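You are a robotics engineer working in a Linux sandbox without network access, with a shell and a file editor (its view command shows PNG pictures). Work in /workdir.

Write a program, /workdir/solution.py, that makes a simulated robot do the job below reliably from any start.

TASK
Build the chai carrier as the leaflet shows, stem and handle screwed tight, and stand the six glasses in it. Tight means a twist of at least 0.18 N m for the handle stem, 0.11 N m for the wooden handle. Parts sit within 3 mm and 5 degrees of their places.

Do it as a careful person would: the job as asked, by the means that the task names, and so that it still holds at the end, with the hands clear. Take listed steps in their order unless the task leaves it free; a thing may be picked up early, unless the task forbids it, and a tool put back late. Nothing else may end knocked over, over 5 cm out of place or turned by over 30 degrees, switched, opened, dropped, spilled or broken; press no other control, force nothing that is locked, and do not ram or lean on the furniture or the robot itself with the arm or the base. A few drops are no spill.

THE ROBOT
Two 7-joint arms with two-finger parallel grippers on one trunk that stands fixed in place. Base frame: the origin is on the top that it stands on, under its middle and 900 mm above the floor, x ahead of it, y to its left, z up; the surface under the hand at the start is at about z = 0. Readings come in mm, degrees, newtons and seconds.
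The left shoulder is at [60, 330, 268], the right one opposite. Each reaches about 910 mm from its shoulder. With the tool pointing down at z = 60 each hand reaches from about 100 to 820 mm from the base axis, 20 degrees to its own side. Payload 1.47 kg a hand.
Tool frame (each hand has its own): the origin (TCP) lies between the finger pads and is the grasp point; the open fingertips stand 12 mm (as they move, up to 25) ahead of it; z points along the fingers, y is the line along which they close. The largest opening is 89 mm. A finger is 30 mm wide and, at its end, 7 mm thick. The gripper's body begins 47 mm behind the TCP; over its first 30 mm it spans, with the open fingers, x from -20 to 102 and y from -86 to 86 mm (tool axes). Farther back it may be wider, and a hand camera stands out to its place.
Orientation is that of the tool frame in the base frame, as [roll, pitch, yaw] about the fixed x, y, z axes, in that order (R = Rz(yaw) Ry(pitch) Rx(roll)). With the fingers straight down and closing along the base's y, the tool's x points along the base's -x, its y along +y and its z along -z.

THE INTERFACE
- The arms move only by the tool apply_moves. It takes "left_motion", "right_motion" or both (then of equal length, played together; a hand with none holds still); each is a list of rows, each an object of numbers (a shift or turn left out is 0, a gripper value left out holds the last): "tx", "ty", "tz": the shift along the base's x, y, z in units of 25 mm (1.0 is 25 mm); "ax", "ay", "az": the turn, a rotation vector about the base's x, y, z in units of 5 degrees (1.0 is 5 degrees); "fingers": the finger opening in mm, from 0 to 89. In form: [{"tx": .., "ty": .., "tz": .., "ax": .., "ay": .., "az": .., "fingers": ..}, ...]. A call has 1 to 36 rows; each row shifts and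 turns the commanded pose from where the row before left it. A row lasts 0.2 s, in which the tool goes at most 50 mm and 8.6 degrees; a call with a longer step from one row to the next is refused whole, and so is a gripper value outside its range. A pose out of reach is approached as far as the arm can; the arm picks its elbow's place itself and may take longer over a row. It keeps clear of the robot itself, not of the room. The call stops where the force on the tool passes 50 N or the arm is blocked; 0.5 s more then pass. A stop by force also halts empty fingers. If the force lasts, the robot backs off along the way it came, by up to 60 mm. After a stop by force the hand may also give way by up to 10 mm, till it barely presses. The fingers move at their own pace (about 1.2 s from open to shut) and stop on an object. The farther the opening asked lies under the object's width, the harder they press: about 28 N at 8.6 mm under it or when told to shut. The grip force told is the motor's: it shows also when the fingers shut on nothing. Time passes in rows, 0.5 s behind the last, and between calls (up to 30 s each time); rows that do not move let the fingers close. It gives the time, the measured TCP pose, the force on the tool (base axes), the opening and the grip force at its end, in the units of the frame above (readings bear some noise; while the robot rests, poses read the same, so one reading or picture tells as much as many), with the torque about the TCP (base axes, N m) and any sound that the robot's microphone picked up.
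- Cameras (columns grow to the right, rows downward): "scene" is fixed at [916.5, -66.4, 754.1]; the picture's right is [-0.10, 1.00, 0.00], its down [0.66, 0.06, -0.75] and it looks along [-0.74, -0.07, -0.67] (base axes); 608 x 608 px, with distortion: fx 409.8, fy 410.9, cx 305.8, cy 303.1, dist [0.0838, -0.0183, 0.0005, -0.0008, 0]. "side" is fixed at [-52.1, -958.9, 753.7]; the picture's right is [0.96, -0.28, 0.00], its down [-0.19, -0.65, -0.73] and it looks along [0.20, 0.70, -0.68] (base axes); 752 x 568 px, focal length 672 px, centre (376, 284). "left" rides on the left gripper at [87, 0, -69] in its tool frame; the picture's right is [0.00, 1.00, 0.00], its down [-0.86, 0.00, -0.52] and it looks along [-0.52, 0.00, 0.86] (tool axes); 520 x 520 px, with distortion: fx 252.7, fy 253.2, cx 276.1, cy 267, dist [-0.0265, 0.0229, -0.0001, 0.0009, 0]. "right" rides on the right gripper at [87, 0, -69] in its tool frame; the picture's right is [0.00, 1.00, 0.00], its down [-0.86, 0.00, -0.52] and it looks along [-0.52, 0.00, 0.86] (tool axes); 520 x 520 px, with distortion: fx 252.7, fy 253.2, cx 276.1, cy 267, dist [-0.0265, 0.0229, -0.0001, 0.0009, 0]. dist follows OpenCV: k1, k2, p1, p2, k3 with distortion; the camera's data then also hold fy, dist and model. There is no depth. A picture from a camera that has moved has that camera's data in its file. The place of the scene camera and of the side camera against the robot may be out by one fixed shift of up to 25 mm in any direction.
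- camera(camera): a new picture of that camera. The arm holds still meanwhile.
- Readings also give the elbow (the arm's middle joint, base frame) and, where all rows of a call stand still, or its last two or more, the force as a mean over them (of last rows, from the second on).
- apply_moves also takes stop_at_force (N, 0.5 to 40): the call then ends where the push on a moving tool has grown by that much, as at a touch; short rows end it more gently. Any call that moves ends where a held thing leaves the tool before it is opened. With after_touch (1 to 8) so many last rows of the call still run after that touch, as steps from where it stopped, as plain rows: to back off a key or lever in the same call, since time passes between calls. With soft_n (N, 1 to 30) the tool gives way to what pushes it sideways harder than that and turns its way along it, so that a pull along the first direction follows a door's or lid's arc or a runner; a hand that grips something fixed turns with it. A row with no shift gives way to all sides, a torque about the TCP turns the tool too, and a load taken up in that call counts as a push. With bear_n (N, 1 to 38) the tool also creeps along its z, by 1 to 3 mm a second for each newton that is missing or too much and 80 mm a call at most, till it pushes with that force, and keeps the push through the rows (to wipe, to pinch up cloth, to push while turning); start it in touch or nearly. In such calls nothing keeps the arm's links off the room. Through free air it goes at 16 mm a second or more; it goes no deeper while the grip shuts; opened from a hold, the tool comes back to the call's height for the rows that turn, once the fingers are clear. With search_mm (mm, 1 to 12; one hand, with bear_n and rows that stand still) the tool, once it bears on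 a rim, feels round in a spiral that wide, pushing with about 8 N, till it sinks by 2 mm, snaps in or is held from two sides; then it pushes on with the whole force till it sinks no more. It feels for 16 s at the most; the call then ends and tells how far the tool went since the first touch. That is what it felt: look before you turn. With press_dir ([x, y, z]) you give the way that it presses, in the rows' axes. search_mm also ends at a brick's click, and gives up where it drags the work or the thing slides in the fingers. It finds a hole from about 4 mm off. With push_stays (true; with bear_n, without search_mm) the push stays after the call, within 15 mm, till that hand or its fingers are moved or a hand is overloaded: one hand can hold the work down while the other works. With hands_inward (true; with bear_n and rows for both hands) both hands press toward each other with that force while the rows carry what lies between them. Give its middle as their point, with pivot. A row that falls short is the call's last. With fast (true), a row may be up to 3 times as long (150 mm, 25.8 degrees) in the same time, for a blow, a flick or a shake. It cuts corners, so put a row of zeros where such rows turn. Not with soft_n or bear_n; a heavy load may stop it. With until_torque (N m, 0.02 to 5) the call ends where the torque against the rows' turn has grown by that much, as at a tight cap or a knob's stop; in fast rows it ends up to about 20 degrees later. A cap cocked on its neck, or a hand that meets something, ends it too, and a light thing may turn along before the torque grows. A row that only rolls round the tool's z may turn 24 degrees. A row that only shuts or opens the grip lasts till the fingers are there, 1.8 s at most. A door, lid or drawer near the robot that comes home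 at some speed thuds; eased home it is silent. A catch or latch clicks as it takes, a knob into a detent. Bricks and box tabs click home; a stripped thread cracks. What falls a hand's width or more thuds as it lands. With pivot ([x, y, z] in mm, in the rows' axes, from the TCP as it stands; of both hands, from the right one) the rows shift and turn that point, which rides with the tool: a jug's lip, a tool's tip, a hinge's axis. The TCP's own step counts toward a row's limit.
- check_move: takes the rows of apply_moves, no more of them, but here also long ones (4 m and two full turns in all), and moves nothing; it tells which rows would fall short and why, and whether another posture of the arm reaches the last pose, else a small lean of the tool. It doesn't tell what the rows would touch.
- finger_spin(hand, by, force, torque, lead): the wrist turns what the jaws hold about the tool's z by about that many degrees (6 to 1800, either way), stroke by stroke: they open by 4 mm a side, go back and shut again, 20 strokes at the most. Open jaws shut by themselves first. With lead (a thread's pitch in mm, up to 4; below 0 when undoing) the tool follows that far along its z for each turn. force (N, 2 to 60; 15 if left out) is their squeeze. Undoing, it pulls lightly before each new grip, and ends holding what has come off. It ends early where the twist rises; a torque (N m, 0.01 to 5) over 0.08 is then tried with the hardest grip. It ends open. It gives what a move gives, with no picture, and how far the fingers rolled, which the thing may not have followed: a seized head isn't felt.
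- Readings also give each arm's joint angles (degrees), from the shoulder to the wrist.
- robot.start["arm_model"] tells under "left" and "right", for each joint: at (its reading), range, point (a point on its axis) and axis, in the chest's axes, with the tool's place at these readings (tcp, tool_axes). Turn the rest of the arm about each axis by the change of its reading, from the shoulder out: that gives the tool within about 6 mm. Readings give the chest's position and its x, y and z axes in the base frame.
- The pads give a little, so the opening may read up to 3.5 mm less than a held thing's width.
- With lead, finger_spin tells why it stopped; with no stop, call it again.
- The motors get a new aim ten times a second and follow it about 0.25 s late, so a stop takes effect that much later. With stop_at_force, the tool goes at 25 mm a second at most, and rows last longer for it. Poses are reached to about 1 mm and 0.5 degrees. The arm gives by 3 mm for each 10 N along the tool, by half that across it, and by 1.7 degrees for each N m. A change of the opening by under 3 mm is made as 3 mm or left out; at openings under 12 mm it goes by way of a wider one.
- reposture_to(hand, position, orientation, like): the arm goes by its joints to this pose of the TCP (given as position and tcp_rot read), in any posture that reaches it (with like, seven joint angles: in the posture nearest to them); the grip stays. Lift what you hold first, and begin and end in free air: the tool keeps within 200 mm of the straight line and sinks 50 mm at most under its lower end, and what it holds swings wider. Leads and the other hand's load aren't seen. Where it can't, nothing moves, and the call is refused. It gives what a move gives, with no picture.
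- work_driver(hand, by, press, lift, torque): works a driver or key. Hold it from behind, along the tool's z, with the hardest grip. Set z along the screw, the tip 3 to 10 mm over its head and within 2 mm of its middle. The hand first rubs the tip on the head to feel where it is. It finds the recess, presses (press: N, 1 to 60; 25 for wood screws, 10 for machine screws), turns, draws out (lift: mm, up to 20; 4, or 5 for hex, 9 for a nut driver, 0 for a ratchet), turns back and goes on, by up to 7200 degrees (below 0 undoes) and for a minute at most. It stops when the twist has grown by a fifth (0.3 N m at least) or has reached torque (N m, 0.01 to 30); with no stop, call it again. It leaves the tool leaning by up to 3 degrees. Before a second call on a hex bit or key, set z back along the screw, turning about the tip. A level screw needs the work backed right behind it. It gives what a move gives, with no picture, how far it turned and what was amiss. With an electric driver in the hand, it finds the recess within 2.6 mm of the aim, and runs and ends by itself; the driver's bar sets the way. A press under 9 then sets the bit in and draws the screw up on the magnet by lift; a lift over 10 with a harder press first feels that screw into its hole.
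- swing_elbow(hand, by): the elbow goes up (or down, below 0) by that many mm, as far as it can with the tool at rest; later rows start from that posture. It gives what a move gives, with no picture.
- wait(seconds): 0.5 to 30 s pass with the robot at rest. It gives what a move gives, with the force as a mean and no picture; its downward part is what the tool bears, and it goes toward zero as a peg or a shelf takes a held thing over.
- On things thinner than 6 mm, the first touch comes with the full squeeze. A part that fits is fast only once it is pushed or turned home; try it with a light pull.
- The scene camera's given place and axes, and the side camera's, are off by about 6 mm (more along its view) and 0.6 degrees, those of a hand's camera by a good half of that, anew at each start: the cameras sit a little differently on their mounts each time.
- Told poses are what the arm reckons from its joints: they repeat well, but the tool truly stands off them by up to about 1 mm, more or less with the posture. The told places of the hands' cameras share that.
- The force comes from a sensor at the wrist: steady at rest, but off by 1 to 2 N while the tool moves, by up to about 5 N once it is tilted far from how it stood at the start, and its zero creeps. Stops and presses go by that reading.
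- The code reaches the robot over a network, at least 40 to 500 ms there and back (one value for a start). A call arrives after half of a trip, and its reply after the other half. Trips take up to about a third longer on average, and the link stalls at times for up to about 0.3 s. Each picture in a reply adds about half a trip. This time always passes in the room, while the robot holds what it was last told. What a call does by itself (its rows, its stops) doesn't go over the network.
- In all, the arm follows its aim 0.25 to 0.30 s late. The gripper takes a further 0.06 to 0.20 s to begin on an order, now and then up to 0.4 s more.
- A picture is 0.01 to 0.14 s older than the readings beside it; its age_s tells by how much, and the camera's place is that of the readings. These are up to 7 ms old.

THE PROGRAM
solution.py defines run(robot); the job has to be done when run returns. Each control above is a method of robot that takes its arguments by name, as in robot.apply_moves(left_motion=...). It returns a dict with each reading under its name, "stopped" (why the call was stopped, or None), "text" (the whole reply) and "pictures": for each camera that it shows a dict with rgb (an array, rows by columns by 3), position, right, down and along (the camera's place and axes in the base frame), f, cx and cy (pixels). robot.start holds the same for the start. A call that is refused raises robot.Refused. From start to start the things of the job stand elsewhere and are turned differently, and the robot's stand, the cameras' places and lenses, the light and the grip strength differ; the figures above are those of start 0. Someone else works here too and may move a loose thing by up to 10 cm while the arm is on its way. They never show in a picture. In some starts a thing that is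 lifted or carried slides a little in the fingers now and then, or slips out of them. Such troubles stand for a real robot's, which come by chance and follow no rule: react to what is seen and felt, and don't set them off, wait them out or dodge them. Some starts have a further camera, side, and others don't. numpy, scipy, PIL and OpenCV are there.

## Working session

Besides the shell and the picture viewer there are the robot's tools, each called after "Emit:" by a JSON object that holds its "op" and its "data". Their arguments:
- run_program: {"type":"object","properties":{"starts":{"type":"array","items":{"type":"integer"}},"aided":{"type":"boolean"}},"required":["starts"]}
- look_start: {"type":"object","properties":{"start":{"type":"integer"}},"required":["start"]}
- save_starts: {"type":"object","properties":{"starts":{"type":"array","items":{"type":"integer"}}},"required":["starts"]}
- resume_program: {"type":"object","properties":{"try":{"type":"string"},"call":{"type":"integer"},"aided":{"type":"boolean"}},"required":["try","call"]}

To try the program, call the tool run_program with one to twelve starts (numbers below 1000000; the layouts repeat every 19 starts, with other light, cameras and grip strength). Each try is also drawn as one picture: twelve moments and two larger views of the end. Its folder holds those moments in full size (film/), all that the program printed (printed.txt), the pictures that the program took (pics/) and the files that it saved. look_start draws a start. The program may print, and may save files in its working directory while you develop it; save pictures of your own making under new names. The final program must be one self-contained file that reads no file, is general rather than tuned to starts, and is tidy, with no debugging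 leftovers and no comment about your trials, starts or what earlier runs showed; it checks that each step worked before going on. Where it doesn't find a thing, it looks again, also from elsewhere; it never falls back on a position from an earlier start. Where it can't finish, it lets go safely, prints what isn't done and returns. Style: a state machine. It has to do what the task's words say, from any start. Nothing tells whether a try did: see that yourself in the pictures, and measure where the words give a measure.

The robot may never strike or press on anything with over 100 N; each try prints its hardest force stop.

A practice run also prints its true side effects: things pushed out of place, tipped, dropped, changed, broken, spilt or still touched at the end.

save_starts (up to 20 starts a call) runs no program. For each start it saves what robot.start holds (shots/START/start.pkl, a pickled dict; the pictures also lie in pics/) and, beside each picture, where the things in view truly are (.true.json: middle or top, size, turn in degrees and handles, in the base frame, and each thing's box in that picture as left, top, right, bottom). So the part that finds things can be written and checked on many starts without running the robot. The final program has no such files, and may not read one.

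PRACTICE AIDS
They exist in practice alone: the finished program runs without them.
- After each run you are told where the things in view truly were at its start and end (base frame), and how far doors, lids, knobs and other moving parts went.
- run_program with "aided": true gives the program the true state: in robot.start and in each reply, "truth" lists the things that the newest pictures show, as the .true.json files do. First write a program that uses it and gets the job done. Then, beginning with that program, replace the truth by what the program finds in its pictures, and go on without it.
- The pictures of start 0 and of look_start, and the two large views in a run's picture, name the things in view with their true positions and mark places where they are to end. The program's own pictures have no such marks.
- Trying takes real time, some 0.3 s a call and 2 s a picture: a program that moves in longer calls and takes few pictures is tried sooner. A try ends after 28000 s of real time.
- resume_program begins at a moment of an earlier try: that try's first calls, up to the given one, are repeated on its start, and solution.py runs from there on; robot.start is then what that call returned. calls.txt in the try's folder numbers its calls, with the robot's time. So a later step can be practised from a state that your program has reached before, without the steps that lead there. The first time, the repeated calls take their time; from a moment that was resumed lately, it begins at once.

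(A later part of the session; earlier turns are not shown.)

```bash
cd /workdir && cat src/a_head.py src/b_things.py src/c_body.py
```

```text
"""Builds the chai carrier: pillars, rack, stem, six glasses, wooden handle.

Lengths are in mm, angles in degrees, poses are 4 x 4 matrices in the base frame.
"""
from collections import namedtuple
from contextlib import suppress

import cv2
import numpy as np
from scipy.ndimage import gaussian_filter, map_coordinates
from scipy.sparse.csgraph import dijkstra
from scipy.spatial.transform import Rotation

UP = np.array([0., 0., 1.])


class Trouble(Exception):
    """A step did not work out; the state machine looks again and goes on."""


class Refusal(Trouble):
    """A move could not be begun."""


# ---------------------------------------------------------------- poses

def shift(x=0., y=0., z=0.):
    pose = np.eye(4)
    pose[:3, 3] = x, y, z
    return pose


def turn(x=0., y=0., z=0.):
    """The pose of a rotation vector."""
    pose = np.eye(4)
    pose[:3, :3] = Rotation.from_rotvec([x, y, z], degrees=True).as_matrix()
    return pose


def tool(yaw, lean=0.):
    """Fingers down; a positive lean raises the camera's side of the hand."""
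    return turn(z=yaw) @ turn(y=lean + 180)


def inverse(pose):
    return np.linalg.inv(pose)


def apply(pose, points):
    """Maps points by one pose, or by each pose of a stack."""
    return points @ np.swapaxes(pose[..., :3, :3], -1, -2) + pose[..., None, :3, 3]


def heading(vector):
    return np.degrees(np.arctan2(vector[1], vector[0]))


def norm(vectors):
    return np.linalg.norm(vectors, axis=-1)


def circle(count):
    angles = np.arange(count) * 2 * np.pi / count
    return np.c_[np.cos(angles), np.sin(angles), np.zeros(count)]


# ---------------------------------------------------------------- the things

# A piece is a rectangle round the z axis, widened by a radius that changes with the height above the thing's foot.
Piece = namedtuple('Piece', 'heights radii material length width', defaults=(None, 0, 0))
SHAPES = {
    'base': [Piece((0, 16), (0, 0), 'teak', 130, 84), Piece((16, 78), (4, 4), 'brass')],
    'rack': [Piece((0, 6), (0, 0), 'pine', 130, 84)],
    'deck': [Piece((56, 62), (0, 0), 'pine', 130, 84)],  # the rack on its pillars, measured from the base's foot
    'pillar': [Piece((10, 50), (7, 7), 'brass'), Piece((50, 60), (4, 4), 'brass'), Piece((0, 10), (4, 4), 'brass')],
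    'stem': [Piece((0, 4), (13.5, 13.5), 'brass'), Piece((4, 58), (8.5, 8.5), 'brass'),
             Piece((58, 78), (12, 12), 'brass'), Piece((78, 90), (3.5, 3.5), 'brass')],
    'handle': [Piece((14, 15.6, 19.5, 26.5, 30.4, 32), (.5, 4, 5.5, 5.5, 4, .5), 'teak', 34, 4.5),
               Piece((0, 14), (12, 12), 'brass')],
    'glass': [Piece((0, 85), (20, 29), 'glass')],
    'brim': [Piece((48, 85), (25, 29), 'veil')],  # what shows of a glass above the rack
    'rest': [Piece((0, 20), (0, 0), length=50, width=98)],
    'board': [Piece((0, 16), (0, 0), length=32, width=25)],
    'zone': [Piece((0, 100), (75, 75))],
    'column': [Piece((0, 14), (63, 63)), Piece((14, 270), (46, 46))],
    'mast': [Piece((0, 70), (46, 46)), Piece((70, 112), (0, 0), length=62, width=26), Piece((112, 800), (22, 22))],
}
PLATES = 'base', 'rack', 'deck'
CORNERS = np.array([(x, y, 16.) for x in (-118, 118) for y in (-72, 72)])
PADS = np.array([(x, y, 16.) for x in (0, -78, 78) for y in (-44, 44)])
# Where the feet of the parts belong on the base, in the leaflet's order.
SEATS = {'pillar': CORNERS - 10 * UP, 'rack': [56 * UP], 'stem': [62 * UP], 'glass': PADS, 'handle': [140 * UP]}
TWISTS = {'stem': .18, 'handle': .11}  # N m that count as tight
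BOARD = 16  # the top of the board that the pillars and the handle come on
LYING = {'pillar': (7, 30, 0), 'stem': (12.8, 45, 1.2), 'glass': (24.4, 42.5, -6)}  # height and place of the middle, dip


def lying(kind, place, direction):
    """The pose of a round thing that lies with its middle over the place, its axis this way and its x axis upward."""
    height, middle, dip = LYING[kind]
    return shift(place[0], place[1], height) @ turn(z=direction + 180) @ turn(y=-90 - dip) @ shift(z=-middle)


def rims(piece, count=24):
    """Points round a piece at each of its heights."""
    ring = circle(count)
    corners = np.clip(ring * (1.5 + 2 * max(piece.radii)), -1, 1) * (piece.length, piece.width, 0)
    return np.concatenate([corners + radius * ring + height * UP for height, radius in zip(piece.heights, piece.radii)])


class Thing:
    def __init__(self, kind, pose, pads=PADS):
        self.kind, self.pose, self.pieces = kind, pose, SHAPES[kind]
        self.pads = pads  # for a plate: where pads or open holes show on it
        self.points = np.concatenate([rims(piece) for piece in self.pieces])
        self.seat = None  # its pose on the base, once it is built in
        self.turned, self.tight = 0., False  # for the parts that are screwed on

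    @property
    def place(self):
        return self.pose[:3, 3]

    @property
    def middle(self):
        return self.place + self.pose[:3, 2] * self.points[:, 2].max() / 2

    @property
    def upright(self):
        return self.pose[2, 2] > .9

    def likenesses(self, pose):
        """The poses in which the thing looks as it does in this one."""
        round_about = pose[2, 2] > .9 and self.kind not in ('rack', 'handle')
        return [pose @ turn(z=angle) for angle in range(0, 360, 15 if round_about else 180)]

    def distance(self, points):
        """How far each point lies outside the thing."""
        x, y, z = np.moveaxis((points - self.place) @ self.pose[:3, :3], -1, 0)
        nearest = np.inf
        for heights, radii, _, length, width in self.pieces:
            flat = box_distance(abs(x) - length, abs(y) - width) - np.interp(z, heights, radii)
            nearest = np.minimum(nearest, box_distance(flat, np.maximum(heights[0] - z, z - heights[-1])))
        return nearest


def box_distance(a, b):
    return np.hypot(np.maximum(a, 0), np.maximum(b, 0)) + np.minimum(np.maximum(a, b), 0)


class World:
    """What is known of the table: the things on it, and how far out it is free."""

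    AMPLE = 50

    def __init__(self):
        self.things = []
        self.edge = 400.

    def all(self, kind):
        return [thing for thing in self.things if thing.kind == kind]

    def one(self, kind):
        found = self.all(kind)
        if not found:
            raise Trouble(f'the {kind} was not found')
        return found[0]

    def loose(self, *kinds):
        return [thing for thing in self.things if thing.kind in kinds and thing.seat is None]

    def built(self, kind):
        return [thing for thing in self.all(kind) if thing.seat is not None]

    def open_seats(self, kind):
        """The poses on the base where a part of this kind is still wanted."""
        return [shift(*place) for place in SEATS[kind]
                if all(norm(place - thing.seat[:3, 3]) > 20 for thing in self.built(kind))]

    def due(self):
        """The kind of part that the leaflet asks for next, if any."""
        for kind in SEATS:
            if self.open_seats(kind) or kind in TWISTS and not self.one(kind).tight:
                return kind
        return None

    def carrier(self):
        return [thing for thing in self.things if thing.kind == 'base' or thing.seat is not None]

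    def top(self):
        """The plate of the carrier that shows from above."""
        return Thing('deck' if self.built('rack') else 'base', self.one('base').pose,
                     [seat[:3, 3] for seat in self.open_seats('glass')])

    def move(self, thing, pose):
        thing.pose = pose
        if thing.kind == 'base':
            for part in self.things:
                if part.seat is not None:
                    part.pose = pose @ part.seat

    def room(self, centres, radii, ignore=()):
        """The least gap between each set of balls and the things."""
        gaps = np.full(centres.shape[:-1], 2. * self.AMPLE)
        low = centres[..., 2] - radii < 200 + self.AMPLE
        points, nearest = centres[low], gaps[low]
        for thing in self.things:
            if thing not in ignore:
                near = norm(points - thing.place) < norm(thing.points).max() + 2 * self.AMPLE
                nearest[near] = np.minimum(nearest[near], thing.distance(points[near]))
        gaps[low] = nearest
        return np.minimum((gaps - radii).min(-1), self.AMPLE)

    def margin(self, centres, radii):
        """The least gap to the part of the table behind the parts, where the leaflet and other things stand."""
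        x, z = centres[..., 0], centres[..., 2]
        gaps = np.minimum(box_distance(self.edge + 45 - x, z - 290), box_distance(self.edge + 20 - x, z - 45))
        return np.minimum((gaps - radii).min(-1), self.AMPLE)


# ---------------------------------------------------------------- the robot's body

def fingertip(opening):
    """How far the fingertips stand ahead of the TCP."""
    return np.sqrt(55 ** 2 - (opening / 2 - 9) ** 2) - 30


def hand_balls(opening):
    """Balls (x, y, z, radius) that fill the gripper, in the tool frame."""
    tip, half = fingertip(opening), opening / 2
    balls = [(0, y, -67, 23) for y in (-31, 0, 31)] + [(0, y, -105, 33) for y in (-18, 18)]
    balls += [(0, 0, -140, 42), (0, 0, -180, 42), (0, 42, -172, 14), (-42, 0, -96, 19), (58, 0, -105, 14),
              (90, 0, -78, 23)]
    for side in (-1, 1):
        balls += [(0, side * (half + 15), tip - 50, 16), (0, side * (half + 30), tip - 70, 18)]
        balls += [(x * (15.5 - r), side * (half + r), tip - back, r)
                  for back, r in ((4, 4), (17, 4.5), (31, 5.5)) for x in (-1, 0, 1)]
    return np.array(balls, float)


class Chain:
    """Kinematics and bulk of one arm, for stacks of postures."""

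    def __init__(self, model, chest):
        self.rest = np.array(model['at'], float)
        self.low, self.high = np.array(model['range'], float).T
        self.points = np.array(model['point'], float) + chest
        self.axes = np.array(model['axis'], float) / norm(model['axis'])[:, None]
        self.tcp = shift(*(np.array(model['tcp']) + chest))
        self.tcp[:3, :3] = Rotation.from_matrix(np.transpose(model['tool_axes'])).as_matrix()
        self.shoulder, self.side = self.points[0], np.sign(self.axes[0, 2])
        self.twists = np.zeros((7, 4, 4))
        self.twists[:, :3, :3] = [np.cross(np.eye(3), axis) for axis in self.axes]
        self.twists[:, :3, 3] = np.cross(self.points, self.axes)
        _, across2, upper, across4, fore, across6, along = self.axes * self.side
        shoulder, elbow, wrist, flange = self.points[[1, 3, 5, 6]]
        balls = [(0, shoulder - 15 * across2, 52), (0, shoulder - 15 * across2 - 60 * UP, 50),
                 (1, shoulder + 68 * across2, 47), (1, shoulder + 68 * across2 + 80 * upper, 45),
                 (1, shoulder + 30 * across2 + 130 * upper, 45), (1, shoulder + 175 * upper, 46),
                 (2, shoulder + 235 * upper, 46), (2, elbow + 30 * across4, 47), (3, elbow - 55 * across4, 45),
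                 (3, wrist - 275 * fore - 25 * across4, 45), (3, wrist - 210 * fore, 44),
                 (4, wrist - 150 * fore, 42), (4, wrist - 95 * fore - 35 * across6, 38),
                 (4, wrist - 50 * fore - 55 * across6, 34), (4, wrist - 55 * across6, 35),
                 (5, wrist, 42), (5, flange - 100 * along, 43), (5, flange - 60 * along, 42)]
        self.links, self.centres, self.radii = (np.array(column) for column in zip(*balls))

    def frames(self, postures):
        angles = np.radians(postures - self.rest)[..., None, None]
        frames = np.eye(4) + np.sin(angles) * self.twists + (1 - np.cos(angles)) * (self.twists @ self.twists)
        for joint in range(1, 7):
            frames[:, joint] = frames[:, joint - 1] @ frames[:, joint]
        return frames

    def poses(self, postures):
        return self.frames(postures)[:, 6] @ self.tcp

    def balls(self, postures):
        return apply(self.frames(postures)[:, self.links], self.centres[:, None])[:, :, 0]

    def solve(self, poses, postures, rounds=30):
        """The postures next to the given ones that reach the poses, and which of them do."""
        low, high, held = self.low + 4, self.high - 4, np.zeros(postures.shape, bool)
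        low[6], high[6] = -180, 180
        for _ in range(rounds):
            frames = self.frames(postures)
            now = frames[:, 6] @ self.tcp
            spin = Rotation.from_matrix(poses[:, :3, :3] @ now[:, :3, :3].swapaxes(1, 2)).as_rotvec()
            miss = np.c_[(poses - now)[:, :3, 3] / 300, spin]
            axes = (frames[..., :3, :3] @ self.axes[..., None])[..., 0]
            levers = now[:, None, :3, 3] - apply(frames, self.points[:, None])[:, :, 0]
            gain = np.concatenate([np.cross(axes, levers) / 300, axes], 2)
            gain[held] *= .2
            step = gain @ np.linalg.solve(gain.swapaxes(1, 2) @ gain + 1e-3 * np.eye(6), miss[..., None])
            step = np.degrees(step[..., 0]) * np.where(held, .2, 1)
            postures = postures + step / np.maximum(1, abs(step).max(1, keepdims=True) / 25)
            postures[:, 6] = (postures[:, 6] + 180) % 360 - 180
            postures, held = np.clip(postures, low, high), (postures < low + 1) | (postures > high - 1)
        return postures, (norm(miss) < .002) & (abs(postures[:, 6]) < self.high[6] - 5)

    def seeds(self, poses):
        """First guesses for each pose: the elbow up or swung out, the wrist plain or turned."""
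        shapes = [(0, 0, 0, 120, 0, 60, 0), (35, 0, -45, 130, -30, 60, 0), (-35, 0, 45, 130, 30, 60, 0),
                  (0, -10, 0, 150, 70, 70, 0), (0, -10, 0, 150, -70, 70, 0)]
        seeds = np.tile(np.array(shapes, float), (len(poses), 1, 1))
        wrists = poses[:, :3, 3] - 247 * poses[:, :3, 2] - self.shoulder
        seeds[..., 0] += self.side * heading(wrists.T)[:, None]
        tools = self.poses(seeds.reshape(-1, 7)).reshape(len(poses), -1, 4, 4)
        seeds[..., 6] = np.sign(self.axes[6] @ self.tcp[:3, 2]) * heading((inverse(tools) @ poses[:, None])[..., 0].T).T
        return seeds

    def strain(self, postures):
        """The cost of a posture: twisted, near a joint's end, or near a singularity."""
        room = np.minimum(postures - self.low, self.high - postures)
        return (abs(postures) @ [.02, 0, .1, 0, .08, 0, .01] + np.maximum(0, 16 - room).sum(1)
                + np.maximum(0, 22 - postures[:, 5]) + np.maximum(0, 45 - postures[:, 3])
                + 2 * np.maximum(0, postures[:, 0] - 115))
```

```bash
cd /workdir && cat src/d_arm.py src/e_view.py
```

```text
# ---------------------------------------------------------------- moving an arm

Station = namedtuple('Station', 'cost pose hover posture')
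Station.__doc__ = 'A tool pose that is reached straight down from a hover pose, held in this posture.'


class Arm(Chain):
    PARK = np.array([-88., -30, 0, 125, 0, 85, 0])
    TRAVEL_GAPS = 25, 10, 4  # kept between stations, in the order of clearance()

    def __init__(self, robot, name, readings, world):
        super().__init__(robot.start['arm_model'][name], np.array(robot.start['chest position']))
        self.robot, self.name, self.readings, self.world = robot, name, readings, world
        self.aim = self.pose  # the commanded pose, which is steadier than the measured one
        self.load = self.grip = None
        self.hold = np.eye(4)  # the load's pose in the tool frame
        self.mount = np.eye(4)  # how the camera sits against its told place
        self.other = None
        self.barred = []  # postures that the robot would not take or go down from
        self.random = np.random.default_rng(0)
        self.trunk = [Thing('mast', shift())]
        self.trunk += [Thing('column', shift(self.shoulder[0], side * self.shoulder[1])) for side in (-1, 1)]

    def read(self, name):
        return np.array(self.readings[f'{self.name}_{name}'], float)

    @property
    def pose(self):
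        pose = shift(*self.read('position'))
        pose[:3, :3] = Rotation.from_euler('xyz', self.read('tcp_rot'), degrees=True).as_matrix()
        return pose

    @property
    def posture(self):
        return self.read('joint angles')

    @property
    def opening(self):
        return float(self.read('gripper_width'))

    @property
    def torque(self):
        return self.read('torque')

    @property
    def push(self):
        """The upward force on the tool."""
        return self.read('wrist_force')[2]

    def holds(self):
        """Whether the fingers are still on the load."""
        return abs(self.opening - self.grip.width) < 5

    # Planning

    def bulk(self, opening, load=None, hold=None):
        """The balls of the hand and of what it holds."""
        balls = hand_balls(opening)
        if load is None:
            return balls
        return np.r_[balls, np.c_[apply(hold, load.points), np.zeros(len(load.points))]]

    def clearance(self, postures, bulk, ignore, partner=PARK):
        """For each posture the gaps to the things and the table, to the far clutter, and to the robot itself.

        The last is what is left over after the distances that the robot insists on. Partner is the other arm's posture.
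        """
        own, moving = self.balls(postures), self.links >= 4
        centres = np.concatenate([own[:, moving], apply(self.poses(postures), bulk[:, :3])], 1)
        radii = np.r_[self.radii[moving], bulk[:, 3]]
        room = np.minimum(self.world.room(centres, radii, ignore), (centres[..., 2] - radii).min(1))
        body = [(part.distance(centres) - radii - (38 if part.kind == 'column' else 14) * (radii > 0)).min(1) - 1
                for part in self.trunk]
        inner, fore, outer = self.links <= 1, (self.links == 3) | (self.links == 4), self.links >= 2
        keep = np.r_[np.where(self.links[moving] == 4, 36, 20), np.full(len(bulk), 20)]
        body.append(ball_gap(centres, radii + keep, own[:, inner], self.radii[inner]))
        hand = np.r_[np.zeros(moving.sum(), bool), bulk[:, 2] > -145]
        body.append(ball_gap(centres[:, hand], radii[hand] + 14, own[:, fore], self.radii[fore]))
        other, other_hand = self.other, hand_balls(self.other.opening)
        others = np.concatenate([other.balls(partner[None]), apply(other.poses(partner[None]), other_hand[:, :3])], 1)
        body.append(ball_gap(np.concatenate([centres, own[:, outer]], 1), np.r_[radii, self.radii[outer]] + 48,
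                             others, np.r_[other.radii, other_hand[:, 3]]))
        return np.c_[room, self.world.margin(centres, radii), np.min(body, 0)]

    def berth(self, thing):
        """The shift that takes a thing well off the arms' columns before it is lifted past them."""
        ways = np.concatenate([apply(thing.pose, thing.points) - column.place for column in self.trunk[1:]])[:, :2]
        way = ways[norm(ways).argmin()]
        return shift(*way * max(0, 92 / norm(way) - 1))

    def stations(self, poses, costs, bulk, ignore, height):
        """The stations for those poses that can be reached from the hover height, cheapest first."""
        poses, shares = np.array(poses), np.array([0, .06, .15, .27, .4, .6, .8, 1])
        lines = np.repeat(poses[:, None], len(shares), 1)
        lines[..., 2, 3] += np.maximum(height - poses[:, 2, 3:], 0) * shares
        hand = bulk[bulk[:, 3] > 0]
        centres, radii = apply(lines, hand[:, :3]), 1.15 * hand[:, 3]
        room = self.world.room(centres, radii, ignore).min(1)
        margin = self.world.margin(centres, radii).min(1)
        costs = costs + 120 / (2 + np.maximum(room, 0)) + .5 * np.maximum(0, 20 - margin) + 2 * np.maximum(0, -margin)
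        index = np.flatnonzero((room > 1) & (margin > -25) & ((centres[:, 0, :, 2] - radii).min(1) > .5))
        if not len(index):
            return []
        seeds = self.seeds(poses[index])
        index = np.repeat(index, seeds.shape[1])
        postures, extra = seeds.reshape(-1, 7), np.zeros(len(index))
        for level in (0, 2, 4, 5, 6, 7):
            before = postures
            postures, good = self.solve(lines[index, level], before, 6 if level else 30)
            if level:
                good &= abs(postures - before).max(1) < 30
            index, postures, extra = index[good], postures[good], extra[good]
            if not len(index):
                return []
            _, margin, body = self.clearance(postures, bulk, ignore).T
            wrist = self.world.room(self.balls(postures), self.radii, ignore)
            extra = np.maximum(extra, self.strain(postures) + np.maximum(0, 12 - body) + 8 * np.maximum(0, -body))
            good = (body > -12) & (wrist > 10) & (margin > -25)
            index, postures, extra = index[good], postures[good], extra[good]
            if not len(index):
                return []
        total = costs[index] + extra + .01 * abs(postures - self.posture).sum(1)
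        for posture in self.barred:
            total += 150 * (abs(postures - posture).max(1) < 12)
        best = {}
        for row in np.argsort(total):
            best.setdefault(index[row], Station(total[row], poses[index[row]], lines[index[row], -1], postures[row]))
        return list(best.values())

    def route(self, goal, detour):
        """Postures that lead to the goal by straight, clear joint moves."""
        bulk, ignore = self.bulk(self.opening, self.load, self.hold), [self.load]
        ends = np.array([self.posture, goal])
        least = np.minimum(self.TRAVEL_GAPS, self.clearance(ends, bulk, ignore, self.other.posture).min(0) - 2)

        def clear(postures):
            return (self.clearance(postures, bulk, ignore, self.other.posture) > least).all(1)

        tucked = np.array([(swing, *shape, roll) for swing in np.linspace(*ends[:, 0], 3) for roll in ends[:, 6]
                           for shape in ((-30, 0, 125, 0, 85), (-60, 0, 150, 0, 90), (-10, 0, 100, 0, 90))])
        mix = self.random.dirichlet((.6, .6, .5), 200)
        mix = mix[:, :2] @ ends + mix[:, 2:] * self.random.choice(tucked, 200)
        mix += self.random.normal(size=mix.shape) * self.random.random((200, 1)) * (25, 15, 15, 20, 25, 25, 50)
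        mix = np.clip(mix, self.low + 8, self.high - 8)
        tucked, mix = tucked[clear(tucked)], mix[clear(mix)]
        nodes = np.r_[ends, tucked, mix]
        spans = norm((nodes[:, None] - nodes) * (1, 1, 1, 1, .6, .6, .25))
        lengths = spans + 15 + 50 * (np.arange(len(nodes)) >= len(nodes) - len(mix))
        lengths[:2, :2] *= not detour
        passed = set()
        for _ in range(400):
            lead = dijkstra(lengths, indices=1, return_predecessors=True)[1]
            path = [0]
            while lead[path[-1]] >= 0:
                path.append(lead[path[-1]])
            if len(path) == 1:
                break
            for a, b in zip(path, path[1:]):
                if (a, b) not in passed and not all(clear(np.linspace(nodes[a], nodes[b], count)).all()
                                                    for count in (9, 8 + int(spans[a, b] / 2))):
                    lengths[a, b] = lengths[b, a] = 0
                    break
                passed.add((a, b))
            else:
                return nodes[path]
        raise Refusal(f'no free way for the {self.name} arm')

    def roll_room(self, sense):
        """How far the tool can roll from here: clockwise from above, or against it for a negative sense."""
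        posture, bulk = self.posture[None], self.bulk(44)
        for angle in range(0, 360, 15):
            after, good = self.solve((self.aim @ turn(z=sense * (angle + 15)))[None], posture, 4)
            room, _, body = self.clearance(after, bulk, self.world.carrier())[0]
            if not good[0] or abs(after - posture).max() > 30 or room < 10 or body < -4:
                return angle
            posture = after
        return 360

    # Acting

    def call(self, control, **arguments):
        """Calls a control of the robot; returns why it stopped early, if it did."""
        try:
            reply = getattr(self.robot, control)(**arguments)
        except self.robot.Refused as refusal:
            raise Refusal(f'{control} was refused: {refusal}')
        self.readings.update(reply)
        return reply['stopped']

    def park(self):
        if abs(self.PARK - self.posture).max() > 10:
            self.travel(self.PARK)

    def travel(self, goal, pose=None):
        """Goes through free air to a posture, by another way if the robot refuses one."""
        for refusals in range(5):
            path = self.route(goal, detour=refusals > 0)
            steps = np.concatenate([np.linspace(a, b, 2 + int(abs(b - a)[:6].max() / 70))[1:]
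                                    for a, b in zip(path, path[1:])])
            poses = self.poses(steps)
            if pose is not None:
                poses[-1] = pose
            try:
                for posture, aim in zip(steps, poses):
                    self.reposture(posture, aim)
                return
            except Refusal:
                continue
        raise Refusal(f'the robot refuses every way for the {self.name} arm')

    def reposture(self, posture, pose):
        angles = Rotation.from_matrix(pose[:3, :3]).as_euler('xyz', degrees=True)
        stopped = self.call('reposture_to', hand=self.name, position=pose[:3, 3].tolist(),
                            orientation=angles.tolist(), like=posture.tolist())
        self.aim = self.pose if stopped else pose
        if stopped:
            raise Trouble(stopped)

    def rows(self, steps, pace, twist):
        """Rows through the steps, which are poses or finger openings, at so many mm and degrees a row."""
        rows, last = [], self.aim
        for step in steps:
            if np.isscalar(step):
                rows.append({'fingers': float(step)})
                continue
            spin = Rotation.from_matrix(step[:3, :3] @ last[:3, :3].T).as_rotvec(degrees=True)
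            way = (step - last)[:3, 3]
            count = 1 + int(max(norm(way) / pace, norm(spin) / twist) - .01)
            values = np.r_[way / 25, spin / 5] / count
            rows += [dict(zip(('tx', 'ty', 'tz', 'ax', 'ay', 'az'), values.tolist()))] * count
            last = step
        return rows, last

    def reaches(self, pose):
        reply = self.robot.check_move(**{f'{self.name}_motion': self.rows([pose], 30, 8)[0]})
        return 'fall short' not in reply['text']

    def glide(self, *steps, pace=30, twist=8, **options):
        """Moves the tool along straight lines; returns why it stopped early, if it did."""
        rows, goal = self.rows(steps, pace, twist)
        for first in range(0, len(rows), 36):
            stopped = self.call('apply_moves', **{f'{self.name}_motion': rows[first:first + 36]}, **options)
            if stopped:
                break
        astray = norm((self.pose - goal)[:3, 3]) > 6
        self.aim = self.pose if stopped or astray else goal
        return stopped or ('the arm fell short' if astray else None)

    def move(self, *steps, **options):
        stopped = self.glide(*steps, **options)
        if stopped:
            raise Trouble(stopped)

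    def raised(self, height):
        """The commanded pose, brought to a height."""
        return shift(z=height - self.aim[2, 3]) @ self.aim


def rolled(pose, angle, lead=0.):
    """Poses that roll a tool clockwise from above, sinking by the lead for each full turn."""
    return [pose @ turn(z=part) @ shift(z=lead * part / 360) for part in np.linspace(0, angle, 4)[1:]]


def ball_gap(centres, radii, others, other_radii):
    squares = (centres ** 2).sum(-1)[:, :, None] + (others ** 2).sum(-1)[:, None] - 2 * centres @ others.swapaxes(1, 2)
    return (np.sqrt(np.maximum(squares, 0)) - radii[:, None] - other_radii).min((1, 2))


# ---------------------------------------------------------------- pictures

Sighting = namedtuple('Sighting', 'pose score seen')
Sighting.__doc__ = "A fitted pose, the contrast along the thing's outline there (0 to 1), and the share of it in view."


def ramp(values, none, full):
    return np.clip((values - none) / (full - none), 0, 1)


def materials(rgb):
    """How much each pixel looks like each material, judged by its hue against that of the table."""
    smooth = gaussian_filter(rgb.astype(float), (.7, .7, 0))
    red, green, blue = np.moveaxis(np.log(smooth + 4), -1, 0)
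    warmth, tint = red - blue, green - (red + blue) / 2
    lit = (smooth.mean(2) > 50) & (smooth.max(2) < 235)
    lit[int(.8 * len(lit)):] = False
    table = lit & (abs(warmth - .2) < .35)
    for _ in range(3):
        white = np.median(warmth[table]), np.median(tint[table])
        table = lit & (abs(warmth - white[0]) < .15)
    warmth, tint = warmth - white[0], tint - white[1]
    brass = ramp(tint, .11, .24) * ramp(warmth, .25, .5)
    tint = tint - .14 * warmth
    return {'brass': brass,
            'teak': ramp(tint, -.025, -.1) * ramp(warmth, -.05, .1),
            'pine': ramp(warmth, .12, .48) * ramp(tint, -.09, -.04),
            'veil': 8 * (green - red) * (1 - brass),
            'glass': ramp(tint, -.01, .06) * ramp(tint, .17, .12) * (1 - brass) * ramp(smooth.mean(2), 15, 30)}


def pick_out(image, pixels):
    return map_coordinates(image, (pixels[..., 1], pixels[..., 0]), order=1)


def paint(mask, polygon, value):
    cv2.fillPoly(mask, [np.round(polygon).astype(np.int32)], int(value))


class View:
    """A picture from a hand's camera, with the parts of it that the hand and its load leave open."""

    def __init__(self, picture, arm):
        self.arm, self.evidence = arm, materials(picture['rgb'])
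        self.colours = gaussian_filter(np.moveaxis(picture['rgb'], -1, 0).astype(float), (0, .6, .6))
        self.told = shift(*picture['position'])
        self.told[:3, :3] = Rotation.from_matrix(np.c_[picture['right'], picture['down'], picture['along']]).as_matrix()
        self.focus = np.array([picture['f'], picture.get('fy', picture['f'])])
        self.centre = np.array([picture['cx'], picture['cy']])
        self.lens = picture.get('dist', np.zeros(5))
        self.past_hand = np.zeros(picture['rgb'].shape[:2], np.uint8)
        self.past_hand[4:int(.83 * len(self.past_hand)), 4:-4] = 1
        for finger in np.split(hand_balls(arm.opening)[11:], 2):
            skin = finger[:, None, :3] + (finger[:, None, 3:] + 2) * np.r_[np.eye(3), -np.eye(3)]
            pixels = self.project(apply(arm.pose, skin.reshape(-1, 3)))
            paint(self.past_hand, cv2.convexHull(pixels.astype(np.float32)), 0)
        past_load = np.ones_like(self.past_hand)
        if arm.load:
            held = Thing(arm.load.kind, arm.pose @ arm.hold)
            for points, _, hollow in self.contours(held):
                paint(past_load, self.project(apply(held.pose, points)), hollow)
        self.open = cv2.erode(self.past_hand & past_load, np.ones((9, 9), np.uint8))

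    @property
    def pose(self):
        return self.told @ self.arm.mount

    def project(self, points):
        local = apply(inverse(self.pose), points)
        flat = np.clip(local[..., :2] / np.maximum(local[..., 2:], 5), -3, 3)
        k1, k2, p1, p2, k3 = self.lens
        square = np.minimum((flat ** 2).sum(-1, keepdims=True), 2.5)
        bent = flat * (1 + square * (k1 + square * (k2 + square * k3)) + 2 * flat @ [[p2], [p1]]) + square * (p2, p1)
        return bent * self.focus + self.centre

    def contours(self, thing):
        """The closed outlines of a thing from here, in its own frame: (points, material, whether it is a hole)."""
        eye = apply(inverse(thing.pose), self.pose[None, :3, 3])[0]
        if thing.kind in PLATES:
            return plate_contours(thing, eye)
        contours = []
        for piece in thing.pieces:
            points = rims(piece)
            if thing.kind != 'pillar' or piece.heights[0] > 0 or not thing.upright or thing.place[2] > 10:
                pixels = self.project(apply(thing.pose, points))
                order = cv2.convexHull(pixels.astype(np.float32), returnPoints=False).ravel()
                order = np.r_[order, order[0]]
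                way = np.r_[0, np.cumsum(norm(np.diff(pixels[order], axis=0)))]
                marks = np.linspace(0, way[-1], int(np.clip(way[-1] / 2, 12, 100)), endpoint=False)
                outline = np.transpose([np.interp(marks, way, axis) for axis in points[order].T])
                contours.append((outline, piece.material, False))
        return contours

    def edges(self, thing, reach, held=False):
        """Along the open part of the outline: points, pixels, outward normals, evidence profiles; and its share."""
        steps = np.arange(-reach - 3, reach + 3.1, .5)
        contours = self.contours(thing)
        outlines = [self.project(apply(thing.pose, points)) for points, _, _ in contours]
        parts, total = [], 0
        for (points, material, hollow), pixels in zip(contours, outlines):
            normals = outward(pixels) * (-1 if hollow else 1)
            keep = np.ones(len(points), bool)
            if thing.kind not in PLATES:
                for other in outlines:
                    if other is not pixels:
                        keep &= ((pixels[:, None] - other) * outward(other)).sum(-1).max(1) > .5
            total += keep.sum()
            keep &= pick_out(self.past_hand if held else self.open, pixels) > 0
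            profiles = pick_out(self.evidence[material], (pixels[:, None] + steps[:, None] * normals[:, None])[keep])
            parts.append((points[keep], pixels[keep], normals[keep], profiles))
        points, pixels, normals, profiles = (np.concatenate(column) for column in zip(*parts))
        return points, pixels, normals, profiles, len(points) / max(total, 1)

    def sharpen(self, pixels, normals):
        """Moves points that lie near an edge onto the steepest change of colour."""
        steps = np.arange(-2.25, 2.3, .5)
        profiles = np.array([pick_out(plane, pixels[:, None] + steps[:, None] * normals[:, None])
                             for plane in self.colours])
        change = (profiles[..., -2:] - profiles[..., :2]).sum(-1, keepdims=True)
        slopes = (np.diff(profiles) * change).sum(0)
        weights = np.maximum(slopes - .5 * slopes.max(1, keepdims=True), 1e-9)
        return pixels + (weights @ (steps[1:] - .25) / weights.sum(1))[:, None] * normals


def outward(pixels):
    """The outward normals of a closed outline."""
    along = np.roll(pixels, -1, 0) - np.roll(pixels, 1, 0)
    normals = along[:, ::-1] * (1, -1) / np.maximum(norm(along), 1e-6)[:, None]
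    return normals * np.sign((normals * (pixels - pixels.mean(0))).sum())


def plate_contours(plate, eye):
    """The edge of a plate, its pads or holes, and on the deck the pillars' tips."""
    (low, high), _, material, length, width = plate.pieces[0]

    def wall(points, normals, low=low, high=high):
        """A wall that faces the eye ends at its foot, any other at its top."""
        return points * (1, 1, 0) + UP * np.where(((eye - points) * normals).sum(1, keepdims=True) < 0, high, low)

    sides = []
    for normal, half, span in zip(circle(4), (length, width) * 2, (width, length) * 2):
        marks = np.linspace(6 - span, span - 6, span // 3)[:, None]
        sides.append(wall(half * normal + marks * np.cross(UP, normal), normal))
    contours, ring = [(np.concatenate(sides), material, False)], circle(36)
    contours += [(pad + 24 * ring if plate.kind == 'base' else wall(pad + 27 * ring, -ring), material, True)
                 for pad in plate.pads]
    if plate.kind == 'deck':
        contours += [(wall(corner + 4 * ring[::2], ring[::2], high, high + 4), 'brass', False) for corner in CORNERS]
    return contours


def steepest(profiles, reach):
    """Where each profile falls most, and by how much."""
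    places = np.arange(-reach, reach + .1, .5)
    sums = np.cumsum(np.pad(profiles, ((0, 0), (1, 0))), 1)
    count = len(places)
    falls = (sums[:, 6:6 + count] - sums[:, :count] - sums[:, 13:] + sums[:, 7:7 + count]) / 6
    best = (falls - .1 * abs(places) / (reach + 1)).argmax(1)
    peak = falls[np.arange(len(best)), best]
    weights = np.maximum(falls - .6 * peak[:, None], 1e-9) * (abs(places - places[best, None]) < 2.5)
    return (weights * places).sum(1) / weights.sum(1), peak


def fit(thing, views, reaches=(6, 3, 2), spread=(20, 20, 0, 0, 0, 20), frame=None, mount=False):
    """Moves a pose of the thing till its outline meets the edges in the views.

    The reaches say how many pixels away an edge is sought, round by round. The spread gives the expected shifts and
    turns, about the thing's middle or, for a held thing, the tool's frame. With mount, the camera's seat on the hand
    is fitted as well.
    """
    held, arm = frame is not None, views[0].arm
    frame = frame if held else shift(*thing.middle)
    spread = np.r_[spread, mount * np.array([4, 4, 4, .6, .6, .6])]
    free, own, trial = spread > 0, inverse(frame) @ thing.pose, Thing(thing.kind, thing.pose, thing.pads)

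    def misses(shares):
        values = np.zeros(12)
        values[free] = shares * spread[free]
        trial.pose = frame @ shift(*values[:3]) @ turn(*values[3:6]) @ own
        if mount:
            arm.mount = shift(*values[6:9]) @ turn(*values[9:])
        return np.concatenate([((view.project(apply(trial.pose, points)) - marks) * normals).sum(1)
                               for view, points, marks, normals in targets] + [[]])

    shares = np.zeros(free.sum())
    for reach in reaches:
        targets, weights = [], []
        for view in views:
            points, pixels, normals, profiles, _ = view.edges(trial, reach, held)
            offsets, falls = steepest(profiles, reach)
            marks = pixels + offsets[:, None] * normals
            targets.append((view, points, view.sharpen(marks, normals) if reach < 3 else marks, normals))
            weights.append(ramp(falls, .12, .6))
        weights = np.concatenate(weights)
        for _ in range(3):
            now = misses(shares)
            gain = np.transpose([(misses(shares + 1e-3 * step) - now) / 1e-3 for step in np.eye(len(shares))])
            trust = weights / (1 + (now / (.4 * reach)) ** 2)
            shares -= np.linalg.solve((gain.T * trust) @ gain + np.eye(len(shares)), gain.T @ (trust * now) + shares)
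        misses(shares)
    profiles, shown = zip(*[view.edges(trial, 0, held)[3:] for view in views])
    falls = steepest(np.concatenate(profiles), 0)[1]
    return Sighting(trial.pose, falls.sum() / max(len(falls), 15), max(shown))
```

```bash
cd /workdir && cat src/f_plan.py src/g_eyes.py
```

```text
# ---------------------------------------------------------------- choosing grips and places

# For each kind: height of the grip on its axis, width there, opening to come with, TCP height to carry at.
Handling = namedtuple('Handling', 'height width opening hover')
HANDLING = {
    'base': Handling(70, 8, 30, 200),
    'rack': Handling(14, 42, 60, 170),
    'pillar': Handling(49, 14, 28, 180),
    'stem': Handling(72, 24, 42, 200),
    'handle': Handling(31, 24, 44, 230),
    'glass': Handling(77, 58, 69, 235),
}
Grip = namedtuple('Grip', 'cost pose width opening')
Grip.__doc__ = "The tool's pose in the frame of the thing that it holds."
Plan = namedtuple('Plan', 'cost arm grip picks targets places')
LEANS = 0, 15, -15, 30, -30, 45
# Further grips on a thing that lies: height on its axis, width there, play of the fingers, leans, cost.
FLANKS = {'pillar': [(30, 14, 8, (90, 120), 30), (16, 14, 8, (90, 120, 140), 35)],
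          'stem': [(31, 17, 14, (90, 75, 105, 60, 120), 0), (18, 17, 10, (90, 120), 35)],
          'glass': [(42, 52, 8, (90, 75, 115), 30), (14, 46, 8, (90, 115, 135), 35)]}


def grips(thing, leans):
    """The ways to hold the thing as it stands or lies now, cheapest first."""
    height, width, opening, _ = HANDLING[thing.kind]
    if thing.kind == 'rack':  # it is held by the web between two of its holes
        back = max(height, fingertip(width) + 2 - thing.place[2]) - 3
        return [Grip(12 * (x != 0) + 3 * abs(lean), shift(x, 0, 3) @ tool(0, lean) @ shift(z=-back), width, opening)
                for lean in ((0, 10, -10, 20, -20) if thing.place[2] > 10 else (0,)) for x in (0, -78, 78)]
    if thing.upright:
        return [Grip(abs(lean), shift(z=height) @ tool(0, lean), width, opening) for lean in leans]
    # A thing that lies is taken aslant near its top to be stood up, or anyhow to be laid down elsewhere.
    choices = [(height - 4, width, 14, lean, .5 * max(0, abs(lean) - 45))
               for lean in (-45, -30, -60, 60, 75, -75, 90, -90, 110, -110, -125)]
    choices += [(height, width, play, side * lean, cost + abs(lean - 90) / 2)
                for height, width, play, leans, cost in FLANKS[thing.kind] for lean in leans for side in (1, -1)]
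    found = []
    for height, width, play, lean, cost in choices:
        sin, cos = np.sin(np.radians(abs(lean))), np.cos(np.radians(lean))
        back = max(0, fingertip(width) + (15.5 * abs(cos) + 2.5 - LYING[thing.kind][0]) / sin)
        found.append(Grip(cost, shift(z=height - 14 * cos) @ tool(0, lean) @ shift(z=-back), width, width + play))
    return sorted(found, key=lambda grip: grip.cost)


class Planner:
    def __init__(self, world, arms):
        self.world, self.arms, self.random = world, arms, np.random.default_rng(0)

    def stations(self, arm, thing, grip, poses, costs=0):
        """Stations for the tool poses, with the thing in this grip."""
        beneath = {'rack': self.world.all('rest'), 'handle': self.world.built('stem')}.get(thing.kind, [])
        bulk = arm.bulk(grip.opening, thing, inverse(grip.pose))
        return arm.stations(poses, costs, bulk, [thing] + beneath, HANDLING[thing.kind].hover) if poses else []

    def picks(self, arm, thing, grip):
        poses = [pose @ grip.pose for pose in thing.likenesses(thing.pose)]
        return self.stations(arm, thing, grip, [pose for pose in poses if pose[2, 2] < -.4])

    def places(self, arm, thing, grip, targets):
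        """Stations that put the thing, held so, at one of the (cost, pose) targets."""
        return self.stations(arm, thing, grip, [pose @ grip.pose for _, pose in targets],
                             np.array([cost for cost, _ in targets]))

    def plan(self, thing, targets, leans=LEANS):
        """The cheapest arm and grip that take the thing from where it is to a target, if any does."""
        best = None
        for grip in grips(thing, leans):
            if best and best.cost < grip.cost + 30:
                break
            for arm in self.arms:
                picks = self.picks(arm, thing, grip)
                places = picks and self.places(arm, thing, grip, targets)
                cost = places and grip.cost + picks[0].cost + places[0].cost
                if places and (not best or cost < best.cost):
                    best = Plan(cost, arm, grip, picks, targets, places)
        return best

    def hindrance(self, thing, planning, *arguments):
        """The loose thing that most keeps a way of planning from a plan, and the zones to take it out of."""
        things = self.world.things
        movable = [other for other in self.world.loose('glass', 'stem') if other is not thing]
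        self.world.things = [other for other in things if other not in movable]
        plan = movable and planning(thing, *arguments)
        self.world.things = things
        if not plan:
            return None
        poses, balls = np.array([plan.picks[0].pose, plan.places[0].pose]), hand_balls(plan.grip.opening)
        worst = min(movable, key=lambda other: (other.distance(apply(poses, balls[:, :3])) - balls[:, 3]).min())
        return worst, [Thing('zone', shift(*pose[:2, 3])) for pose in poses]

    def spots(self, thing, avoid=(), count=8):
        """Free (cost, place) spots on the table, well apart, the handiest for both arms first."""
        x, y = np.meshgrid(np.arange(110, self.world.edge - 30, 15), np.arange(-450, 451, 15))
        grid = np.c_[x.ravel(), y.ravel(), np.full(x.size, 12.)]
        others = [other for other in self.world.things if other is not thing] + self.arms[0].trunk + list(avoid)
        gaps = np.min([other.distance(grid + other.place[2] * UP) for other in others], 0)
        gaps -= {'glass': 29, 'stem': 25}.get(thing.kind, 40)
        costs = 800 / np.clip(gaps, 1, 70) + 30 * (norm(grid - thing.place) < 60) + 3 * self.random.random(len(grid))
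        for arm in self.arms:
            reach = norm((grid - arm.shoulder)[:, :2])
            costs += .5 * np.maximum(0, 240 - reach) + .15 * np.maximum(0, reach - 540)
        found = []
        for index in np.argsort(costs):
            if gaps[index] > 20 and len(found) < count and all(norm(grid[index] - place) > 60 for _, place in found):
                found.append((costs[index], grid[index] * (1, 1, 0)))
        return found

    def standing_spots(self, thing, avoid=(), extra=0):
        return [(cost + extra, shift(*place) @ turn(z=angle))
                for cost, place in self.spots(thing, avoid) for angle in range(0, 360, 30)]

    def relay(self, thing, avoid):
        """A plan to move a thing elsewhere: upright if one grip does that, else lying so that the next one does."""
        plan = thing.kind != 'pillar' and self.plan(thing, self.standing_spots(thing, avoid))
        if thing.upright or plan and plan.cost < 85:
            return plan
        grip = grips(thing, ())[0]
        laid = [(cost, lying(thing.kind, place, direction) @ turn(z=180))
                for cost, place in self.spots(thing, avoid) for direction in range(0, 360, 30)]
        laid = [(station.cost, pose) for arm in self.arms for station in self.places(arm, thing, grip, laid)[:15]
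                for pose in thing.likenesses(station.pose @ inverse(grip.pose))]
        return self.plan(thing, laid) or plan

    def roll(self, thing):
        """The arm and stations that put closed fingertips on a lying thing, and the way to roll it into the open."""
        others = [other for other in self.world.things if other is not thing] + self.arms[0].trunk

        def crowding(way):
            spine = np.linspace(thing.place, 2 * thing.middle - thing.place, 5) + 25 * way
            gaps = [other.distance(spine) for other in others] + [self.world.edge + 40 - spine[:, 0]]
            return (np.maximum(np.min(gaps, 0), 1) ** -2).sum()

        way = min((side * thing.pose[:3, 1] for side in (1, -1)), key=crowding)
        top = thing.middle + (fingertip(0) - thing.distance(thing.middle)) * UP
        poses = [shift(*top + lead * way) @ tool(heading(way) + flip) for lead in (-11, -4, 3, 9) for flip in (0, 180)]
        plans = [(arm, arm.stations(poses, 15 * (np.arange(8) // 2), arm.bulk(0), [thing], 180)) for arm in self.arms]
        plans = sorted((plan for plan in plans if plan[1]), key=lambda plan: plan[1][0].cost)
        if not plans:
            raise Trouble(f'no finger reaches the {thing.kind}')
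        return *plans[0], way

    def site(self):
        """Where the base should stand for the build, and the loose things that are in its way there."""
        base, right = self.world.one('base'), self.arms[0]
        steps = np.arange(-240, 241, 12)
        moves = np.array(np.meshgrid(steps, steps, np.arange(-90, 91, 10))).reshape(3, -1).T

        def poses(moves):
            stack = np.tile(base.pose, (len(moves), 1, 1))
            stack[:, :3, :3] = Rotation.from_euler('z', moves[:, 2:], degrees=True).as_matrix() @ base.pose[:3, :3]
            stack[:, :2, 3] += moves[:, :2]
            return stack

        stack = poses(moves)
        corners, centres = apply(stack, CORNERS)[..., :2], stack[:, :2, 3]
        seats = np.concatenate([corners, apply(stack, PADS)[..., :2]], 1)
        nearest = np.repeat((130, 208, 145), (4, 2, 4))  # to a shoulder: the corners, the middle pads, the outer pads
        spare = np.min([norm(seats - arm.shoulder[:2]) - nearest for arm in self.arms], (0, 2))
        good = (spare > 0) & (norm(corners - right.shoulder[:2]).max(1) < 600)
        good &= (norm(corners).min(1) > 105) & (norm(centres) > 190) & (centres[:, 0] < self.world.edge - 85)
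        good &= (corners[..., 0].min(1) > 40) & (corners[..., 0].max(1) < self.world.edge)
        costs = norm(moves * (1, 1, 2)) + (60 + 3 * np.maximum(0, 15 - spare)) * moves.any(1)
        moves, costs = moves[good], costs[good]
        loose = self.world.loose('glass', 'stem')
        fixed = self.world.loose('rack', 'rest', 'board') + right.trunk
        blocked = np.zeros((len(loose + fixed), len(moves)), bool)
        for row, thing in enumerate(loose + fixed):
            points = apply(thing.pose, thing.points)
            points = np.c_[points[:, :2], np.full(len(points), 8.)][points[:, 2] < 40]
            margin = min(12, base.distance(points).min() - .5)
            for share in (.2, .4, .6, .8, 1):
                local = abs(apply(inverse(poses(moves * share)), points))
                blocked[row] |= box_distance(local[..., 0] - 130, local[..., 1] - 84).min(1) < margin
        costs = costs + 150 * blocked[:len(loose)].sum(0) + 1e6 * blocked[len(loose):].any(0)
        if not len(costs) or costs.min() > 1e6:
            return base.pose, []
        best = costs.argmin()
        return poses(moves[best:best + 1])[0], [thing for thing, hit in zip(loose, blocked[:, best]) if hit]


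# ---------------------------------------------------------------- finding the things

CELL = 4
COUNTS = {'base': 1, 'rack': 1, 'handle': 1, 'stem': 1, 'pillar': 4, 'glass': 6}
# The least contrast along its outline for a sighting of a thing, and for a part that is looked for in its seat.
CONTRAST = {'base': .35, 'rack': .3, 'deck': .3, 'handle': .25, 'stem': .35, 'pillar': .33, 'glass': .2}
SEATED_CONTRAST = .16


def cells(x_low, x_high, y_low, y_high):
    x, y = np.meshgrid(np.arange(x_low, x_high, CELL), np.arange(y_low, y_high, CELL), indexing='ij')
    return np.stack([x, y, 0 * x], -1).astype(float)


def stances(kind):
    """The ways a thing may rest: its pose at the origin, the heights to look at, and the turns to try."""
    if kind in PLATES:
        top = SHAPES[kind][0].heights[1]
        return [(shift(z=foot), [foot + top], range(0, 180, 5)) for foot in ((20, 0) if kind == 'rack' else (0,))]
    if kind == 'handle':
        return [(shift(z=foot), [foot + 26], range(0, 180, 15)) for foot in (BOARD, 0)]
    foot = BOARD - 10 if kind == 'pillar' else 0
    return [(shift(z=foot), {'pillar': [28, 50], 'stem': [12, 40, 68], 'glass': [20, 50, 78]}[kind], [0]),
            (lying(kind, (0, 0), 0), [LYING[kind][0]], range(0, 180 if kind == 'pillar' else 360, 15))]


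def template(thing, height):
    """Weights that add up the evidence inside a thing's section and take off that round it."""
    half = CELL * (42 if thing.kind in PLATES else 16)
    grid = cells(-half, half + 1, -half, half + 1) + (height - .1) * UP
    distance = thing.distance(grid)
    inside, around = distance < 0, (distance > 3) & (distance < 13)
    if thing.kind in PLATES:
        rounds = norm((grid[:, :, None] - apply(thing.pose, PADS))[..., :2]).min(-1)
        inside, around = inside & (rounds > 28), around | (rounds < 22)
    return inside / inside.sum() - around / around.sum()


def candidates(kind, views, grid, count):
    """The likeliest poses of a kind of thing on the grid, well apart."""
    def section(height):
        evidence = seen = 0
        for view in views:
            pixels = view.project(grid + height * UP)
            weight = pick_out(view.open, pixels) / norm(grid - view.pose[:3, 3]) ** 4
            evidence, seen = evidence + weight * pick_out(view.evidence[SHAPES[kind][0].material], pixels), seen + weight
        return evidence / np.maximum(seen, 1e-20)

    for stance, heights, turns in stances(kind):
        sections = [section(height) for height in heights]
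        poses = [turn(z=angle) @ stance for angle in turns]
        scores = np.array([np.mean([cv2.filter2D(picture, -1, template(Thing(kind, pose), height))
                                    for picture, height in zip(sections, heights)], 0) for pose in poses])
        for _ in range(count):
            index, *cell = np.unravel_index(scores.argmax(), scores.shape)
            if scores.max() < .15:
                break
            yield shift(*grid[tuple(cell)]) @ poses[index]
            if kind in ('stem', 'glass') and len(poses) > 1:
                yield shift(*grid[tuple(cell)]) @ turn(z=180) @ poses[index]
            scores[:, norm(grid - grid[tuple(cell)]) < (24 if kind == 'pillar' else 44)] = 0


def collides(thing, others):
    """Whether a thing would be where another already is."""
    core = apply(thing.pose, np.linspace(.15, .85, 5)[:, None] * thing.points[:, 2].max() * UP)
    core = np.r_[core, core * (1, 1, 0) + 8 * UP]
    return any(other.distance(core).min() < (18 if thing.kind == 'glass' else 4) for other in others)


class Eyes:
    def __init__(self, robot, world, arms):
        self.robot, self.world, self.arms = robot, world, arms
        self.calibrated = set()

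    def look(self, arm):
        return View(self.robot.camera(camera=arm.name)['pictures'][arm.name], arm)

    def find(self, kind, views, count, known, grid=cells(-100, 560, -800, 640)):
        """Up to so many things of a kind that the views show, besides the known ones."""
        sightings = []
        for pose in candidates(kind, views, grid, count + 2):
            thing = Thing(kind, pose)
            if not collides(thing, known):
                near = sorted(views, key=lambda view: -view.edges(thing, 0)[4] / norm(view.pose[:3, 3] - thing.place))
                sightings.append(fit(thing, near[:4], (8, 4, 2, 2) if kind in PLATES else (5, 3, 2)))
        found = []
        for pose, score, seen in sorted(sightings, key=lambda sighting: -sighting.score):
            thing = Thing(kind, pose)
            if score > CONTRAST[kind] and seen > .6 and len(found) < count and not collides(thing, known + found):
                found.append(thing)
        return found

    def follow(self, views, thing, tolerance=12):
        """The pose of a thing that should be about where it was, or None if the views don't show it there."""
        pose, score, seen = fit(thing, views, (7, 4, 2, 2))
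        near = norm(Thing(thing.kind, pose).middle - thing.middle) < tolerance
        return pose if near and score > CONTRAST[thing.kind] and seen > .12 else None

    def calibrate(self, arm, views):
        """Finds how a hand's camera sits on its mount, from views of the base all round."""
        base = self.world.one('base')
        pose, score, _ = fit(base, [view for view in views if view.arm is arm], (14, 8, 4, 2, 2), mount=True)
        if score < .55:
            arm.mount = np.eye(4)
            raise Trouble(f'the {arm.name} camera does not show the base clearly')
        self.calibrated.add(arm)
        self.world.move(base, pose)

    def find_carrier(self, views):
        """Finds the base, and with it what is built in."""
        world = self.world
        if not world.all('base'):
            world.things += self.find('base', views, 1, [])
        elif not self.follow_carrier(views):
            base = world.one('base')
            for top in self.find(world.top().kind, views, 1, []):
                world.move(base, top.pose @ turn(z=180 * (top.pose[:, 0] @ base.pose[:, 0] < 0)))

    def follow_carrier(self, views):
        pose = self.follow(views, self.world.top(), 20) if views else None
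        if pose is not None:
            self.world.move(self.world.one('base'), pose)
        return pose is not None

    def find_built(self, views):
        """Takes note of parts that have come to rest in the seats now due."""
        world, kind = self.world, self.world.due()
        base = world.one('base')
        for seat in world.open_seats(kind) if kind else []:
            for angle in range(0, 180, 12 if kind == 'handle' else 180):
                trial = Thing(kind, base.pose @ shift(z=5 * (kind in TWISTS)) @ seat @ turn(z=angle))
                if self.shows(views, trial):
                    trial.seat = inverse(base.pose) @ trial.pose
                    world.things.append(trial)
                    break

    def shows(self, views, part):
        """Whether the views show a part right at its pose on the carrier."""
        part = Thing('brim', part.pose) if part.kind == 'glass' else part
        views = [view for view in views if view.edges(part, 0)[4] > .5]
        if not views:
            return False
        if part.kind == 'rack':
            pose, score, _ = fit(part, views, spread=(3, 3, 8, 3, 3, 1))
        else:
            pose, score, _ = fit(part, views, (3, 2, 2), (2, 2, 0, 0, 0, 4))
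        return score > SEATED_CONTRAST and norm(apply(pose - part.pose, part.points)).max() < 4.5

    def find_parts(self, views):
        """Finds all loose parts anew; returns whether none is missing."""
        world = self.world
        self.find_built(views)
        stands = world.all('rest') + world.all('board')
        known = world.carrier() + self.arms[0].trunk
        for kind in list(COUNTS)[1:]:
            missing = COUNTS[kind] - sum(thing.kind == kind for thing in known)
            known += self.find(kind, views, missing, known) if missing else []
        parts = [thing for thing in known if thing.kind in COUNTS]
        if not stands:
            stands += [Thing('rest', thing.pose @ shift(z=-20)) for thing in parts if thing.kind == 'rack']
            stands += [Thing('board', shift(*thing.place[:2]) @ turn(z=90)) for thing in parts
                       if thing.kind in ('pillar', 'handle')]
            world.edge = max(thing.middle[0] for thing in parts) + 25
        world.things = parts + stands
        return len(parts) == sum(COUNTS.values())

    def newcomers(self, view, place):
        """Takes note of glasses that now stand near a place; returns whether there are any."""
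        grid = cells(place[0] - 160, place[0] + 160, place[1] - 160, place[1] + 160)
        found = self.find('glass', [view], 2, self.world.things + self.arms[0].trunk, grid)
        found = [glass for glass in found if glass.upright and glass.place[0] < self.world.edge + 20
                 and fit(glass, [view], (2,)).score > .3]
        self.world.things += found
        return bool(found)

    def inspect(self, arm):
        """Looks whether the rack has tipped or slid in the fingers, and takes note of it."""
        view, held = self.look(arm), arm.pose @ arm.hold
        pose, score, _ = max((fit(Thing('rack', arm.pose @ turn(y=tip) @ arm.hold), [view], (12, 6, 2, 2),
                                  (5, 2, 5, 1, 8, 2), arm.pose) for tip in (0, -12, 12)), key=lambda seen: seen.score)
        if score > .25 and norm(apply(pose - held, arm.load.points)).mean() > 3.5:
            arm.hold = inverse(arm.pose) @ pose
```

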